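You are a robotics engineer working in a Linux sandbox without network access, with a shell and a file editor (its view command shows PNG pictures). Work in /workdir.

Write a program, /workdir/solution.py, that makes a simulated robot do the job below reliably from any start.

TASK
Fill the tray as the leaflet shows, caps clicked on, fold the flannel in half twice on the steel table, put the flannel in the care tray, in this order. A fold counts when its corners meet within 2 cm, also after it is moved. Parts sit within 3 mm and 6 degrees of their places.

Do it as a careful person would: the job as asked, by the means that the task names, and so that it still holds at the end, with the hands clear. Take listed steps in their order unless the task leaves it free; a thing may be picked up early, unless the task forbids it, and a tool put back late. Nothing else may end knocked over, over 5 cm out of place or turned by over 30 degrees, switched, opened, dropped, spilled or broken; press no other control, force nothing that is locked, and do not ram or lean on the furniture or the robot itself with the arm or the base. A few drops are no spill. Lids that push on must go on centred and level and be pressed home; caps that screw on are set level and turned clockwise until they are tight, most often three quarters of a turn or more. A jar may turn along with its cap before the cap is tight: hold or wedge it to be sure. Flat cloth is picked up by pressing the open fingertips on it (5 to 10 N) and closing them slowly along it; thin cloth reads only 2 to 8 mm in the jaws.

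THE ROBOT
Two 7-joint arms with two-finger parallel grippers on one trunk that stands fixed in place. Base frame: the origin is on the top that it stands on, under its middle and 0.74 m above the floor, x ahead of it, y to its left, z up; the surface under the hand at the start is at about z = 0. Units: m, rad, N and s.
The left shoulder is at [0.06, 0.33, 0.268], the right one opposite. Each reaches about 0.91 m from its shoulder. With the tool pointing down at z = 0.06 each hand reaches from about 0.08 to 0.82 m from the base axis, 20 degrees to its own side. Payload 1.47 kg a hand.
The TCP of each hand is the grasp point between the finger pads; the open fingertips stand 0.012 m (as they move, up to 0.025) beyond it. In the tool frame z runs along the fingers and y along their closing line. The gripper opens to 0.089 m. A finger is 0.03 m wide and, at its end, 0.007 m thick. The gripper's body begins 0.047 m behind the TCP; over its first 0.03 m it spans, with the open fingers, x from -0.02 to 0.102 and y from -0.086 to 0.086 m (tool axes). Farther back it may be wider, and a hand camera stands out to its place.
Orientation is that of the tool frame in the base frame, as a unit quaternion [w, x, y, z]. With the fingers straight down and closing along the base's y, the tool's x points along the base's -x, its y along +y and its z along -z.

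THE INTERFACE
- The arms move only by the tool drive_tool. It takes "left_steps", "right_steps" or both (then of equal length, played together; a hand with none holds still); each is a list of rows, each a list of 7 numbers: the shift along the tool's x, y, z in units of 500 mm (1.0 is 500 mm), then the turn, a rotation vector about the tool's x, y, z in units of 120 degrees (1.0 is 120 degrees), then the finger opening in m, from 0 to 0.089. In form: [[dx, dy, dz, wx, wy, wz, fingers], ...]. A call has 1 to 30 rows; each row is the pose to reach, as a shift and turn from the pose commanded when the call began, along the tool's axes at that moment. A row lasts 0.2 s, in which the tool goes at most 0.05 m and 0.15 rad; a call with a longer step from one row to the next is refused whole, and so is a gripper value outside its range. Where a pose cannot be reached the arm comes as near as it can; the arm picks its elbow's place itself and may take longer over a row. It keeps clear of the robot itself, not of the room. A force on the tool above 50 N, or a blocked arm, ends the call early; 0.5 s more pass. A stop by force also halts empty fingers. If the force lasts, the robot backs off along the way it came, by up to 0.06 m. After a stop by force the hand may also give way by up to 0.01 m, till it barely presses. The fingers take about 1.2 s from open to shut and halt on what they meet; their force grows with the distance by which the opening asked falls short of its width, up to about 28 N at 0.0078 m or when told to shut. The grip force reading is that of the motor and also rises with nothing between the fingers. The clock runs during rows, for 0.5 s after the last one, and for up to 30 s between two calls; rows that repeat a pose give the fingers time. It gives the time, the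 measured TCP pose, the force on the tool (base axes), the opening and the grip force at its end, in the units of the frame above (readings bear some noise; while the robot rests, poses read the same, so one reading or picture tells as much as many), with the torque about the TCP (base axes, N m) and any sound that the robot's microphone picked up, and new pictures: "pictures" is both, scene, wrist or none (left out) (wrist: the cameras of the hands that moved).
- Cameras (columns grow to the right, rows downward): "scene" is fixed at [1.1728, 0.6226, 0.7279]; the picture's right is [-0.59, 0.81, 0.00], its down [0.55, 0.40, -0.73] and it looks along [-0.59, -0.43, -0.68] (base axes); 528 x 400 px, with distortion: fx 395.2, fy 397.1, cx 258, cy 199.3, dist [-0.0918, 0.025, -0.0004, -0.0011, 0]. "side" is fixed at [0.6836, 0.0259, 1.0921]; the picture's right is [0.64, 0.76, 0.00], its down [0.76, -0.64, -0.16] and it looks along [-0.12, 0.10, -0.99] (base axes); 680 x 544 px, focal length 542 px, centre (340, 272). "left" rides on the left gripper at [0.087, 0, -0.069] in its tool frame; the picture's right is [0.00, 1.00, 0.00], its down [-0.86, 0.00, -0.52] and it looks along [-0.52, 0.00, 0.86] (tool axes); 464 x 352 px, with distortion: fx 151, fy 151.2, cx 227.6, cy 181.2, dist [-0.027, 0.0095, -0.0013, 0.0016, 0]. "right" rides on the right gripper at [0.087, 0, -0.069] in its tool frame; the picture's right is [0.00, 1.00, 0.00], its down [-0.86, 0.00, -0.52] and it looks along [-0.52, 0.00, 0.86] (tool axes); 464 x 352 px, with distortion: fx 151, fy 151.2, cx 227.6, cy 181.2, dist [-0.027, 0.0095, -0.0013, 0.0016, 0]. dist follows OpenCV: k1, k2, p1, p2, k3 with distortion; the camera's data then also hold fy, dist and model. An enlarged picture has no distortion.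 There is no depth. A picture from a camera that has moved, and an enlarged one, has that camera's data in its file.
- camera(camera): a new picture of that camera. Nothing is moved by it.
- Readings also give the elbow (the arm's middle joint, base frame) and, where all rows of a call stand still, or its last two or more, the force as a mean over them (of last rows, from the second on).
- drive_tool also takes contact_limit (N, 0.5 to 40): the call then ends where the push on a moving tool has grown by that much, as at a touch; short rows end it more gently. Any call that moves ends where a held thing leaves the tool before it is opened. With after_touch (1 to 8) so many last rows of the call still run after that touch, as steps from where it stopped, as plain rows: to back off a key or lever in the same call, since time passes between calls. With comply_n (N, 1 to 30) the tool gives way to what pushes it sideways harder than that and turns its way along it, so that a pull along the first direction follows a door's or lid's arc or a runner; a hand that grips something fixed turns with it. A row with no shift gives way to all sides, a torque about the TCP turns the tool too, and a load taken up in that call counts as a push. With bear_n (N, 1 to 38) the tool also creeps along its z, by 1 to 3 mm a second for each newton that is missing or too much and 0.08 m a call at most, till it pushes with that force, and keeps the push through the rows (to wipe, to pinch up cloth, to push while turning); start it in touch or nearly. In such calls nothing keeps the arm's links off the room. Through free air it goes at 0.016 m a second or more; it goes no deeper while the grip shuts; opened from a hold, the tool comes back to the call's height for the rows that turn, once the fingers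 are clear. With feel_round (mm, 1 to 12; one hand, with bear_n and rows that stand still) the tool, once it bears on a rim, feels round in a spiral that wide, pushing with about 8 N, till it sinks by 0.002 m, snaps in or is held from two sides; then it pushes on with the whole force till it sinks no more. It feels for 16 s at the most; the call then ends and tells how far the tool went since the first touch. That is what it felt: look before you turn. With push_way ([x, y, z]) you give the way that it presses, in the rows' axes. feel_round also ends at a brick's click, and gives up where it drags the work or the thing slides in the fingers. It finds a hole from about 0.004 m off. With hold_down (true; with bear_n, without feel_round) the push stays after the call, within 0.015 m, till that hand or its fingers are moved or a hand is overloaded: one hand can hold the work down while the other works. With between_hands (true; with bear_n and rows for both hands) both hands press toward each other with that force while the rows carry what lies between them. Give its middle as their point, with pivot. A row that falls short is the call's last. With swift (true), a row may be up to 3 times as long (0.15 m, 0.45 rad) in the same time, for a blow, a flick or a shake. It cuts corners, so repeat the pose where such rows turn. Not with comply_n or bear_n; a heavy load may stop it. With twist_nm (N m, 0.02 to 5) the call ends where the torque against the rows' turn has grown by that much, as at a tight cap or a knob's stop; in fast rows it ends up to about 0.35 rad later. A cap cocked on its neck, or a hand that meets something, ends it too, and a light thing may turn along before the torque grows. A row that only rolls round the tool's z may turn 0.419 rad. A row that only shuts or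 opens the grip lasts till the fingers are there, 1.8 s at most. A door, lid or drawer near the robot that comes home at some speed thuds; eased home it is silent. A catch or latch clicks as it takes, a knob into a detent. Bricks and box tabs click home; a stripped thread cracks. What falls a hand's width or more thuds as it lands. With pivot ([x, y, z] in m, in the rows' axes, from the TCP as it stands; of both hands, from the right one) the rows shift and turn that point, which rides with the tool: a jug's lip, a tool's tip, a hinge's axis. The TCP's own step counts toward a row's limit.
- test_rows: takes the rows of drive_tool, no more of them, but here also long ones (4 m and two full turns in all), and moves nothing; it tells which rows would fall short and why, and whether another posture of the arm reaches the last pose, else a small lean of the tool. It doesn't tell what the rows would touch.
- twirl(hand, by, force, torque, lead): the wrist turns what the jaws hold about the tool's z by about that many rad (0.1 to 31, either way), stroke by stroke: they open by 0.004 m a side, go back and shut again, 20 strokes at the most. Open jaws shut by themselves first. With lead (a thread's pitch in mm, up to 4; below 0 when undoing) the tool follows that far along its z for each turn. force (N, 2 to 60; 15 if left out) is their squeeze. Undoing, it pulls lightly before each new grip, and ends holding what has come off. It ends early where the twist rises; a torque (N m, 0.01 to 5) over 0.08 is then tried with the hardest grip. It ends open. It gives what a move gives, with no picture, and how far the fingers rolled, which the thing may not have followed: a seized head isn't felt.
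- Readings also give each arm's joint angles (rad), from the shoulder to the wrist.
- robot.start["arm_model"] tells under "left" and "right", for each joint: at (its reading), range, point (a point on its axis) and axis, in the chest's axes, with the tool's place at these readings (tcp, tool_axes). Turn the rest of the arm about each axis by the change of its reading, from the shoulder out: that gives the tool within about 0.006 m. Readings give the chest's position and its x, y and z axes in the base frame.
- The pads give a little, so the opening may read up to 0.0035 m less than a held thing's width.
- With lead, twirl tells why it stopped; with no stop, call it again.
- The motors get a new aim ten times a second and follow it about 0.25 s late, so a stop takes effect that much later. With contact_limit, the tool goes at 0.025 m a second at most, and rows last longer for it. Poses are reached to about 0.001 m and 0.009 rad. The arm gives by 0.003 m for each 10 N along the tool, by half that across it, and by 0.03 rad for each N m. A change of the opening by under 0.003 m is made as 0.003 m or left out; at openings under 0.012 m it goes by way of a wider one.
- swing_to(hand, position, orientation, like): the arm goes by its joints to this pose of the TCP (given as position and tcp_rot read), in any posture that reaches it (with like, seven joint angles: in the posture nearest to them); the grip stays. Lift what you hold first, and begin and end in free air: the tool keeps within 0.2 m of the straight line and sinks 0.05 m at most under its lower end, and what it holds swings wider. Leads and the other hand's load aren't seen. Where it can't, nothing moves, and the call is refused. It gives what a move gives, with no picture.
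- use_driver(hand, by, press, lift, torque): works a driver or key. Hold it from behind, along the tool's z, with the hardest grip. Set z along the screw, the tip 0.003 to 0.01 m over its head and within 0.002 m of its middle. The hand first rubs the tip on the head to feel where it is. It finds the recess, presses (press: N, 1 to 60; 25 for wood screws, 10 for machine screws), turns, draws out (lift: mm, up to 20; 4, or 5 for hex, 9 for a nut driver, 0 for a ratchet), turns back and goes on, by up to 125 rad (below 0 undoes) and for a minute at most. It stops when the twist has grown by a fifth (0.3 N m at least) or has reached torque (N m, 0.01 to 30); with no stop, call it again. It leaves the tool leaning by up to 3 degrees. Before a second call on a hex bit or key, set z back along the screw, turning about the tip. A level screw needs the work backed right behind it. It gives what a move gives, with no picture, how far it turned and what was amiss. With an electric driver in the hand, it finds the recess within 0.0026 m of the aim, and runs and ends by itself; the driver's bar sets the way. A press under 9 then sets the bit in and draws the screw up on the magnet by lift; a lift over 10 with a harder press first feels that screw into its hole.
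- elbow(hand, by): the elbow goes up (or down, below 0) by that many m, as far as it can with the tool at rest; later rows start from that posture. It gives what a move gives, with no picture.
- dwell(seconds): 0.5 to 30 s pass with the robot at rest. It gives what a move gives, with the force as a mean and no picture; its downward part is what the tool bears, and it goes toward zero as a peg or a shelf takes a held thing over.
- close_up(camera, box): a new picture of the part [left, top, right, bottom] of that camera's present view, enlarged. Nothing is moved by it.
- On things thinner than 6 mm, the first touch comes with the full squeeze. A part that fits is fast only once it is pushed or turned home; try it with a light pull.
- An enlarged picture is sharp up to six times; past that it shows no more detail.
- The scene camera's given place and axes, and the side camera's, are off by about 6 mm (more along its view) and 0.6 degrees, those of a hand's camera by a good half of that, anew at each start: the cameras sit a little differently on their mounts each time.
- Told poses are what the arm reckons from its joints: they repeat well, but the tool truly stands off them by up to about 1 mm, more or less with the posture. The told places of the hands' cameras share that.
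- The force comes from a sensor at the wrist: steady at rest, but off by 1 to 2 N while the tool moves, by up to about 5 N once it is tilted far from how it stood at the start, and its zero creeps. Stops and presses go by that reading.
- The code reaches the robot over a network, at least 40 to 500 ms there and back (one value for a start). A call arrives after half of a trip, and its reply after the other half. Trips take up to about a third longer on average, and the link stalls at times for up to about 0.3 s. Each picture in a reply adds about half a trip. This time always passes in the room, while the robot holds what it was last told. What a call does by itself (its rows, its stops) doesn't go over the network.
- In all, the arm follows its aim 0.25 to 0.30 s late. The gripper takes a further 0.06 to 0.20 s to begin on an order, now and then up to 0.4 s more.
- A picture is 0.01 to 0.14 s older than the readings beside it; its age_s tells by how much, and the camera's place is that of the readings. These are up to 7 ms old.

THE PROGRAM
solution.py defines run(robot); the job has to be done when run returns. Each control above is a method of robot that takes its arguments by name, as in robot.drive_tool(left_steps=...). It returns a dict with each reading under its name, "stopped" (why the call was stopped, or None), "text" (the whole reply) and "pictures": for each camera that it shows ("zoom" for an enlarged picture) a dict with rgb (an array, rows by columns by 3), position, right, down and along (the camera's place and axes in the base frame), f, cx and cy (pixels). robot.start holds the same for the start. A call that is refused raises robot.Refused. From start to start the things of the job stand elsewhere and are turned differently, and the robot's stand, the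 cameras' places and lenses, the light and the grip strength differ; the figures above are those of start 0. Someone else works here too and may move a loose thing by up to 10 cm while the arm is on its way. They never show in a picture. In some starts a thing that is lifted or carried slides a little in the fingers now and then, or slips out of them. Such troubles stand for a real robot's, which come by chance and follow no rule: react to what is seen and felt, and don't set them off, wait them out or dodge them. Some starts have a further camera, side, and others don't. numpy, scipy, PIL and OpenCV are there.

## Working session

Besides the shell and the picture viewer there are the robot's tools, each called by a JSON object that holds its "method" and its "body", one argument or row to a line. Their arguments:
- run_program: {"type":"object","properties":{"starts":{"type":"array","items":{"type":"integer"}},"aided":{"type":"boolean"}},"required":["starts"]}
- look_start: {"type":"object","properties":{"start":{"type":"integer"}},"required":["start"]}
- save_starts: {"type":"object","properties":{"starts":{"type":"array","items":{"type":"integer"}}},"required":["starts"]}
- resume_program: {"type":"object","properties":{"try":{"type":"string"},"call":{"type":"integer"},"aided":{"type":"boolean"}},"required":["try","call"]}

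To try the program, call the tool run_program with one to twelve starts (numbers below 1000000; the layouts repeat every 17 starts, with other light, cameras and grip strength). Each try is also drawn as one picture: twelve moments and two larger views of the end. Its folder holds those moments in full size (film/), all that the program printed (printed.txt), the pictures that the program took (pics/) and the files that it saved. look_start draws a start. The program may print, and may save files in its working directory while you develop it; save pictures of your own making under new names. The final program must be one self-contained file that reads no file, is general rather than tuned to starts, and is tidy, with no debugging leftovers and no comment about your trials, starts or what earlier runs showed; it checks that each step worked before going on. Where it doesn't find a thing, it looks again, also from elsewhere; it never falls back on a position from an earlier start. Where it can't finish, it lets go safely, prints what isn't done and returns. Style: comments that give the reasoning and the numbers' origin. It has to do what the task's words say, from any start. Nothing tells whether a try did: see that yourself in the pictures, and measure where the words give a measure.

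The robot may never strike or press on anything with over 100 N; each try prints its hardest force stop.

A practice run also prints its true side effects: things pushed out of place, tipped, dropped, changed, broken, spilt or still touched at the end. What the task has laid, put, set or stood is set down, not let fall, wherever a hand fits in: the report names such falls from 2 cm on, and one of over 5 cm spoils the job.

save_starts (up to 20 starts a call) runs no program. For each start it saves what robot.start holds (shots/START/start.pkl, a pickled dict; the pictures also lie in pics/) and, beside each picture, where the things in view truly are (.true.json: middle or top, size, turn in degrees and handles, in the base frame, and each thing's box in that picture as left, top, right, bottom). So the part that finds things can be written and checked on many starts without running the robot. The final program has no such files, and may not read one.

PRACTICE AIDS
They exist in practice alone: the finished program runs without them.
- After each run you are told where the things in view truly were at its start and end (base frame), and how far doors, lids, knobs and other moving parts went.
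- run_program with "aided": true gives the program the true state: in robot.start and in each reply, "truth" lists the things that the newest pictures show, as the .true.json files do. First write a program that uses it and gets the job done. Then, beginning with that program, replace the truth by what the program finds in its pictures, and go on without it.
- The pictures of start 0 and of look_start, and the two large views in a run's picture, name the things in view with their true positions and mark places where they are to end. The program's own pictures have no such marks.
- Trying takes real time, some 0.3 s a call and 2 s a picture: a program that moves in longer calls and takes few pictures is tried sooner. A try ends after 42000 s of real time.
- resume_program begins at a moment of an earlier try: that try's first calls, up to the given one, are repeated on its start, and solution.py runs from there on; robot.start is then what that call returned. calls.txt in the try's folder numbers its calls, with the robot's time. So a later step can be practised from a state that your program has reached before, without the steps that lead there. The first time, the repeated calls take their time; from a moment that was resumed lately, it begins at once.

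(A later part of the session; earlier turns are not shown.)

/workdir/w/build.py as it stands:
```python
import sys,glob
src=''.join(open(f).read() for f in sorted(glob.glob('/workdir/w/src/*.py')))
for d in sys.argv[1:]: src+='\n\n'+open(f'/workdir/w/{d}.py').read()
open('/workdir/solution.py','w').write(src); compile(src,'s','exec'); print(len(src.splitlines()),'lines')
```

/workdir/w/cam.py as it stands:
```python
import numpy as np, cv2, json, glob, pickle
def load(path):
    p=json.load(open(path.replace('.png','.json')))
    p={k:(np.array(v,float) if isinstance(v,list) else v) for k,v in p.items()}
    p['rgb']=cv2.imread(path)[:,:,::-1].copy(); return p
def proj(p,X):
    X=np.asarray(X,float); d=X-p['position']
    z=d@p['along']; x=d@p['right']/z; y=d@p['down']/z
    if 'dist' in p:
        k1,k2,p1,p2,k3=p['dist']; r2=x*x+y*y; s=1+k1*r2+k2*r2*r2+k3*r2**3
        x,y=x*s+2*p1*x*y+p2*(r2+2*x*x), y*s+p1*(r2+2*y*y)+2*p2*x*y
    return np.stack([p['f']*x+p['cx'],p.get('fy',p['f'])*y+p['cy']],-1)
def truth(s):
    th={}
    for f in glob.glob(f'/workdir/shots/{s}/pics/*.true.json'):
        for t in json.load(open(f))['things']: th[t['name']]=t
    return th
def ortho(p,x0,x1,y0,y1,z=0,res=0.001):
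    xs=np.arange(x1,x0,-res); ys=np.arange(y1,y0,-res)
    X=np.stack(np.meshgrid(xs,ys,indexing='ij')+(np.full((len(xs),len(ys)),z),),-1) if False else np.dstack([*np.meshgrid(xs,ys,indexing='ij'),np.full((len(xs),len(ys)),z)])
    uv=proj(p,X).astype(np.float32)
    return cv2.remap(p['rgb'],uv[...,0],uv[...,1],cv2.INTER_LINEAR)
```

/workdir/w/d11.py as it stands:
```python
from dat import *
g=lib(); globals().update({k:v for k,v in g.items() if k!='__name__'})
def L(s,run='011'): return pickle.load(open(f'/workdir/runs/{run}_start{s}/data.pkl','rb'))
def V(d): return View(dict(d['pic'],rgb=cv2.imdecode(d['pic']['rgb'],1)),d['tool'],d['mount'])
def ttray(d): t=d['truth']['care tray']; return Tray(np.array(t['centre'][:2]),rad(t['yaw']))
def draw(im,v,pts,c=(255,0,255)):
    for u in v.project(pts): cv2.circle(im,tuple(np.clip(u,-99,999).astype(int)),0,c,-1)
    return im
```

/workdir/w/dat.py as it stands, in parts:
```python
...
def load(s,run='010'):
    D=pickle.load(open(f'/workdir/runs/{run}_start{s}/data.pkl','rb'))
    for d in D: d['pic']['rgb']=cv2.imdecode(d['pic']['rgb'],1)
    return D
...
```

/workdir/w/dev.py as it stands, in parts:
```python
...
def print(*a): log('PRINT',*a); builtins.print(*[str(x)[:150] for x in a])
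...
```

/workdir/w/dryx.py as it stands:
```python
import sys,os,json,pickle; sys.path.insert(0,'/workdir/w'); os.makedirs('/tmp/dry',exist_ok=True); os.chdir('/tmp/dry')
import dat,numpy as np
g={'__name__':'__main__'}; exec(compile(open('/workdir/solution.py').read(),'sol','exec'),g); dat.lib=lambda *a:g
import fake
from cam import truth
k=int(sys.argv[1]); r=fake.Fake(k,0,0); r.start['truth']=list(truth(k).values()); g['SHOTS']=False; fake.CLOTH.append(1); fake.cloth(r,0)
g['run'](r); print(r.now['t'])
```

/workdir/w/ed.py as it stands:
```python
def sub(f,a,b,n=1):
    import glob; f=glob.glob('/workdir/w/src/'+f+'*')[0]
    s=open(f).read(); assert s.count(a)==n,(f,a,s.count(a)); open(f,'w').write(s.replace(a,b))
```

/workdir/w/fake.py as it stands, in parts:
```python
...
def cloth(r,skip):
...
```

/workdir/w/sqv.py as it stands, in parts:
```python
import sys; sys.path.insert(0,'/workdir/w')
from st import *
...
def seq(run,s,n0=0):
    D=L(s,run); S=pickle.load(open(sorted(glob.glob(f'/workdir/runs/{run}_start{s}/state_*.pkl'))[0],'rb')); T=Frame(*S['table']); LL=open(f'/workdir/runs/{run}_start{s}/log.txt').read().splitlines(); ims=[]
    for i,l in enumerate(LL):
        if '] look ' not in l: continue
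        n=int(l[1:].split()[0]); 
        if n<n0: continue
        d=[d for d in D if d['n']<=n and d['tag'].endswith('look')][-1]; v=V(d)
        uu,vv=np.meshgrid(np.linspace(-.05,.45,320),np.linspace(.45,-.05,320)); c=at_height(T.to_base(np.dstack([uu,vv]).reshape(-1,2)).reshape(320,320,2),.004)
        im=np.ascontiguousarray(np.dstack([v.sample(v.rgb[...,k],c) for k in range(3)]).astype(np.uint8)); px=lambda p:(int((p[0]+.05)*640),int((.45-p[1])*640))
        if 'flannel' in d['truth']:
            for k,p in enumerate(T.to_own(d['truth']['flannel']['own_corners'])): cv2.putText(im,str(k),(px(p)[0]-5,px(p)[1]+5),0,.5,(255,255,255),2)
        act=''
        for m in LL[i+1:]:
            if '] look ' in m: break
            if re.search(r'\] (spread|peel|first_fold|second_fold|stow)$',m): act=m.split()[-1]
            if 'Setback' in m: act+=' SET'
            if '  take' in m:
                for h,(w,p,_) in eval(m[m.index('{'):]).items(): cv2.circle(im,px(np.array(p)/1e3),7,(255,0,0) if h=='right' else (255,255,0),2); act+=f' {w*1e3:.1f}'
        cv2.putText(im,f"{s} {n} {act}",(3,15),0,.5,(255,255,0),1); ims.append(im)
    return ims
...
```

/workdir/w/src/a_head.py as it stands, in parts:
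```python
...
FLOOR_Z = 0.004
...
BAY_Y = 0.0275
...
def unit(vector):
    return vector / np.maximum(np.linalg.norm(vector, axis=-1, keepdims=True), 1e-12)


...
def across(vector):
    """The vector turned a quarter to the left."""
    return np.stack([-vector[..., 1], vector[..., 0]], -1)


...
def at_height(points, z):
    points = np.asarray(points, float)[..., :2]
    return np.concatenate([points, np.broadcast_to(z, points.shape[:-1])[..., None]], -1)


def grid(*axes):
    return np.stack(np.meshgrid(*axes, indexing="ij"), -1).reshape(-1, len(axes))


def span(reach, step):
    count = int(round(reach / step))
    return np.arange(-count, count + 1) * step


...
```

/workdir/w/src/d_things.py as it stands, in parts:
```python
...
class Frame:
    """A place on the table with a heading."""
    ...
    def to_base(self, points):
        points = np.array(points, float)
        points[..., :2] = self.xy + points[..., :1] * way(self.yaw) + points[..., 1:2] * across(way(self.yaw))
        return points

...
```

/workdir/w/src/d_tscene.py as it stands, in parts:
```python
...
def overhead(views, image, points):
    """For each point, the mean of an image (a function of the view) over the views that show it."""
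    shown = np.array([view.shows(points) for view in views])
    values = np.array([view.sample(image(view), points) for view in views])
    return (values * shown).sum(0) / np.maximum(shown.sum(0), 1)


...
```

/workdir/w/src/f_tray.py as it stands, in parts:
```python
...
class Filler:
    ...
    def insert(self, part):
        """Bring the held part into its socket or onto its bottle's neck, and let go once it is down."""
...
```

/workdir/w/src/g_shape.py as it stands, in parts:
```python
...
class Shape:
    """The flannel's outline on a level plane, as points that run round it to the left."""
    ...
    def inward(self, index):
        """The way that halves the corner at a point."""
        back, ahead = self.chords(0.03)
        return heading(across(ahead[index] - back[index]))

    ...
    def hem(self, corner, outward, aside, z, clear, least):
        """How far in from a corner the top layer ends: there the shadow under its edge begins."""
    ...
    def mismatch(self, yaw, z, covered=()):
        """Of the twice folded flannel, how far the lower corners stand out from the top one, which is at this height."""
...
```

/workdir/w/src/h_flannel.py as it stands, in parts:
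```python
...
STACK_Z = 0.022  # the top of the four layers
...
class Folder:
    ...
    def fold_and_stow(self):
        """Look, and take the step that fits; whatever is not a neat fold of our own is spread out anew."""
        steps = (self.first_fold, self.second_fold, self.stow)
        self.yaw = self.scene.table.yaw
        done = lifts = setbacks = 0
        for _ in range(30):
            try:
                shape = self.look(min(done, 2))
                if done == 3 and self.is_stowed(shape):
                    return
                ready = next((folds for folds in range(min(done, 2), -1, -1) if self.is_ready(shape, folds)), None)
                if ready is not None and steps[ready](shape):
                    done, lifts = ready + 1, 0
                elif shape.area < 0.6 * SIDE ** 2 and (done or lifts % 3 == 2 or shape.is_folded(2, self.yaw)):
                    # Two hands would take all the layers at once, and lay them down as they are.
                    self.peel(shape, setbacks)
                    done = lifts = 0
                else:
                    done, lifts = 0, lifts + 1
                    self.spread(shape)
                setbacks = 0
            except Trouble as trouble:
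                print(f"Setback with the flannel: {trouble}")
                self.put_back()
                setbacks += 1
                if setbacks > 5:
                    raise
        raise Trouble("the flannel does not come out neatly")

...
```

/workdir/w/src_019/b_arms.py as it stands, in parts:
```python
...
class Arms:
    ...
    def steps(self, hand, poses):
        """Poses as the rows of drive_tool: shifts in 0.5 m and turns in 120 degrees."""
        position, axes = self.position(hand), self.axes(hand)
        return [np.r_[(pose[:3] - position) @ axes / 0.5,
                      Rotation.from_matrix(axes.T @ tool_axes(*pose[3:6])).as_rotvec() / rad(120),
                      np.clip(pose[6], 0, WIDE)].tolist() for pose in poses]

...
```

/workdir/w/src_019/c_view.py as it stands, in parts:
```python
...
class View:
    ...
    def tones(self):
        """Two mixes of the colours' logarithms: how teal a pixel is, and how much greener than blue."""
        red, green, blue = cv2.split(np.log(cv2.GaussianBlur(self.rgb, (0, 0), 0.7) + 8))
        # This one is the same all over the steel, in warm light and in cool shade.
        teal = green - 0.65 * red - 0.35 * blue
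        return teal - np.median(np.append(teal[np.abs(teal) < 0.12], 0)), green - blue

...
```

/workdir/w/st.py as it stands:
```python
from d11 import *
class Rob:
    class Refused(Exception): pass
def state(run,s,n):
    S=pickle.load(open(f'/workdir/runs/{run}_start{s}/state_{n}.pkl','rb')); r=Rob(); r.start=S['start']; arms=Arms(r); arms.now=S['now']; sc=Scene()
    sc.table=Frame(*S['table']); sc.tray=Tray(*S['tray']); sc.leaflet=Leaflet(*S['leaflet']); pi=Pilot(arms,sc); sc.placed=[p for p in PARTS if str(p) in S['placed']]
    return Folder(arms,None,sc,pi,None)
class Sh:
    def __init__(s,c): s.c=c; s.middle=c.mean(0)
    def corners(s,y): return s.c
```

View /tmp/a.png

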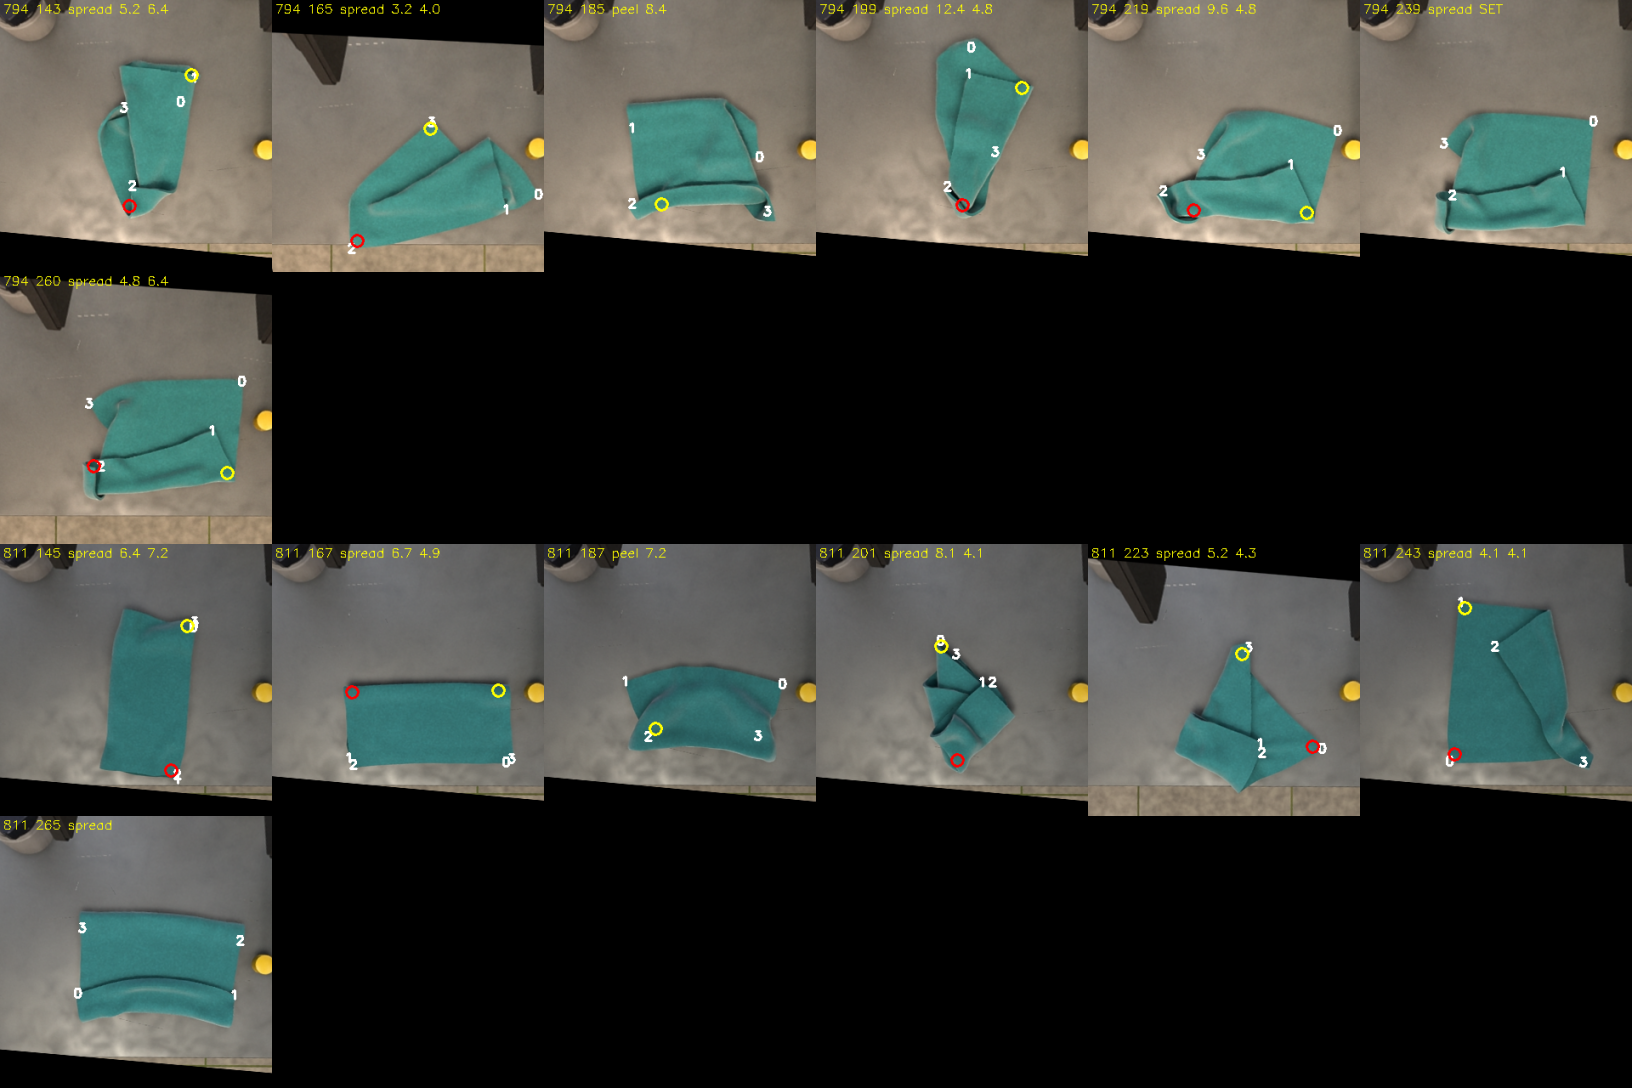

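```bash
cd /workdir/w; cat > /tmp/t1.py <<'E'
import sys; sys.path.insert(0,'/workdir/w')
from st import *
import glob,re
from multiprocessing import Pool
def f(a):
    run,s=a; D=L(s,run); t=ttray(D[0]); vs=[V(d) for d in D if 'survey' in d['tag']]
    fl=at_height(t.to_base([0,BAY_Y]+grid(span(.08,.01),span(.08,.01))),FLOOR_Z); tone=np.median(overhead(vs,lambda v:v.tones[1],fl)); out=[]
    S=pickle.load(open(sorted(glob.glob(f'/workdir/runs/{run}_start{s}/state_*.pkl'))[0],'rb')); T=Frame(*S['table']); prev=''
    for l in open(f'/workdir/runs/{run}_start{s}/log.txt'):
        if ' corner ' in l: c=T.to_base(np.array(eval(l.split('->')[1]))/1e3)
        if ' RES ' in l: prev=l
        if '] look 2' in l and 'second_fold' in prev:
            n=int(l[1:].split()[0]); d=[d for d in D if d['n']<=n and d['tag'].endswith('look')][-1]; v=V(d); sh=Shape(v,v.cloth(tone),np.array(d['truth']['flannel']['centre'][:2]),.014)
            k=sh.corners(T.yaw); o=unit(k[0]+k[3]-k[1]-k[2]); a=across(o); short=sh.hem(k[0],o,a,STACK_Z,.017,.022); nar=sh.hem(k[0],a,o,STACK_Z,short+.006,.014); top=k[0]-short*o-nar*a
            r=lambda p:np.round(np.array([o,a])@p*1e3).astype(int)
            out.append(f"{s} mis {sh.mismatch(T.yaw,STACK_Z)*1e3:.0f} cov {sh.mismatch(T.yaw,STACK_Z,[c])*1e3:.0f} corner-cov {r(k[0]-c)} top-cov {r(top-c)} {l[l.index('STACK'):l.index('base')]}"); prev=''
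    return out
A=[(p.split('/')[-1][:3],int(p.split('start')[1])) for r in('022',) for p in sorted(glob.glob(f'/workdir/runs/{r}_start*'))]
print('\n'.join(sum(Pool(4).map(f,A),[])))
E
python3 /tmp/t1.py
```

```text
767 mis 2 cov 23 corner-cov [15 -2] top-cov [22 -5] STACK [[-1, 3, 5], [13, -1, 7], [14, -4, 19]] max 17 
777 mis 14 cov 14 corner-cov [9 3] top-cov [ 2 -1] STACK [[-2, 2, 5], [11, -4, 8], [4, -1, 23]] max 14 
780 mis 20 cov 20 corner-cov [8 3] top-cov [-8  1] STACK [[-6, 6, 7], [6, -2, 11], [-11, 2, 22]] max 17 
784 mis 12 cov 12 corner-cov [11  0] top-cov [ 6 -3] STACK [[-2, 1, 7], [11, -8, 7], [5, -4, 21]] max 15 
794 mis 15 cov 15 corner-cov [10  2] top-cov [ 0 -1] STACK [[-2, 2, 5], [9, -2, 9], [1, -2, 22]] max 12 
797 mis 13 cov 13 corner-cov [5 0] top-cov [-1 -3] STACK [[1, -3, 6], [7, 0, 11], [1, -2, 22]] max 7 
797 mis 13 cov 13 corner-cov [-3  1] top-cov [-6 -2] STACK [[-6, -1, 6], [-3, -9, 14], [-6, -2, 21]] max 10 
801 mis 13 cov 16 corner-cov [16 -1] top-cov [11 -4] STACK [[-1, 1, 6], [13, -8, 7], [11, -4, 20]] max 17 
811 mis 13 cov 13 corner-cov [9 0] top-cov [ 3 -4] STACK [[-4, 3, 6], [8, -2, 11], [3, -5, 23]] max 13 
814 mis 12 cov 12 corner-cov [12 -1] top-cov [ 9 -4] STACK [[-1, -2, 6], [14, 0, 12], [11, -6, 26]] max 15 
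814 mis 14 cov 14 corner-cov [-3  1] top-cov [-5 -1] STACK [[-1, -1, 7], [-3, 0, 12], [-5, -4, 24]] max 6 
818 mis 12 cov 14 corner-cov [13  2] top-cov [ 10 -10] STACK [[-4, 3, 6], [13, -4, 6], [12, -15, 16]] max 24 
818 mis 13 cov 18 corner-cov [18 -1] top-cov [ 12 -11] STACK [[-11, 10, 4], [18, -8, -1], [10, 0, 16]] max 34 
828 mis 14 cov 14 corner-cov [10 -1] top-cov [ 7 -3] STACK [[-4, 4, 5], [10, -4, 10], [3, -3, 20]] max 16 
828 mis 13 cov 15 corner-cov [13  8] top-cov [9 5] STACK [[-2, 1, 5], [15, -4, 9], [10, 6, 18]] max 17 
831 mis 15 cov 15 corner-cov [ 9 -1] top-cov [ 2 -3] STACK [[-7, 1, 8], [6, -6, 9], [-4, -4, 24]] max 15 
```

```bash
cd /workdir/w; python3 - <<'E'
from ed import sub
sub('g_','inward, side = np.arange(0.075, -0.008, -0.0005)','inward, side = np.arange(0.075, -0.008, -0.0005)')
sub('g_','return inward[first + steps[first:first + 8].argmax()]','return max(inward[first + steps[first:first + 8].argmax()], 0)')
E
cd ..; python3 w/build.py dev; cp -r w/src w/src_023; timeout 500 python3 w/dryx.py 699 2>&1 | tail -3; python3 w/build.py dev
```

```text
2183 lines
stow True 513 [0.16 0.2 ] [ 0.1  0.   0.4  2.4 -0.2  0.7 -0. ] [ 0.3 -0.8 -0.7  2.3 -0.5  1.5 -0.6]
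Done: the tray is filled and the folded flannel lies in it.
517.6000000000004
2183 lines
```

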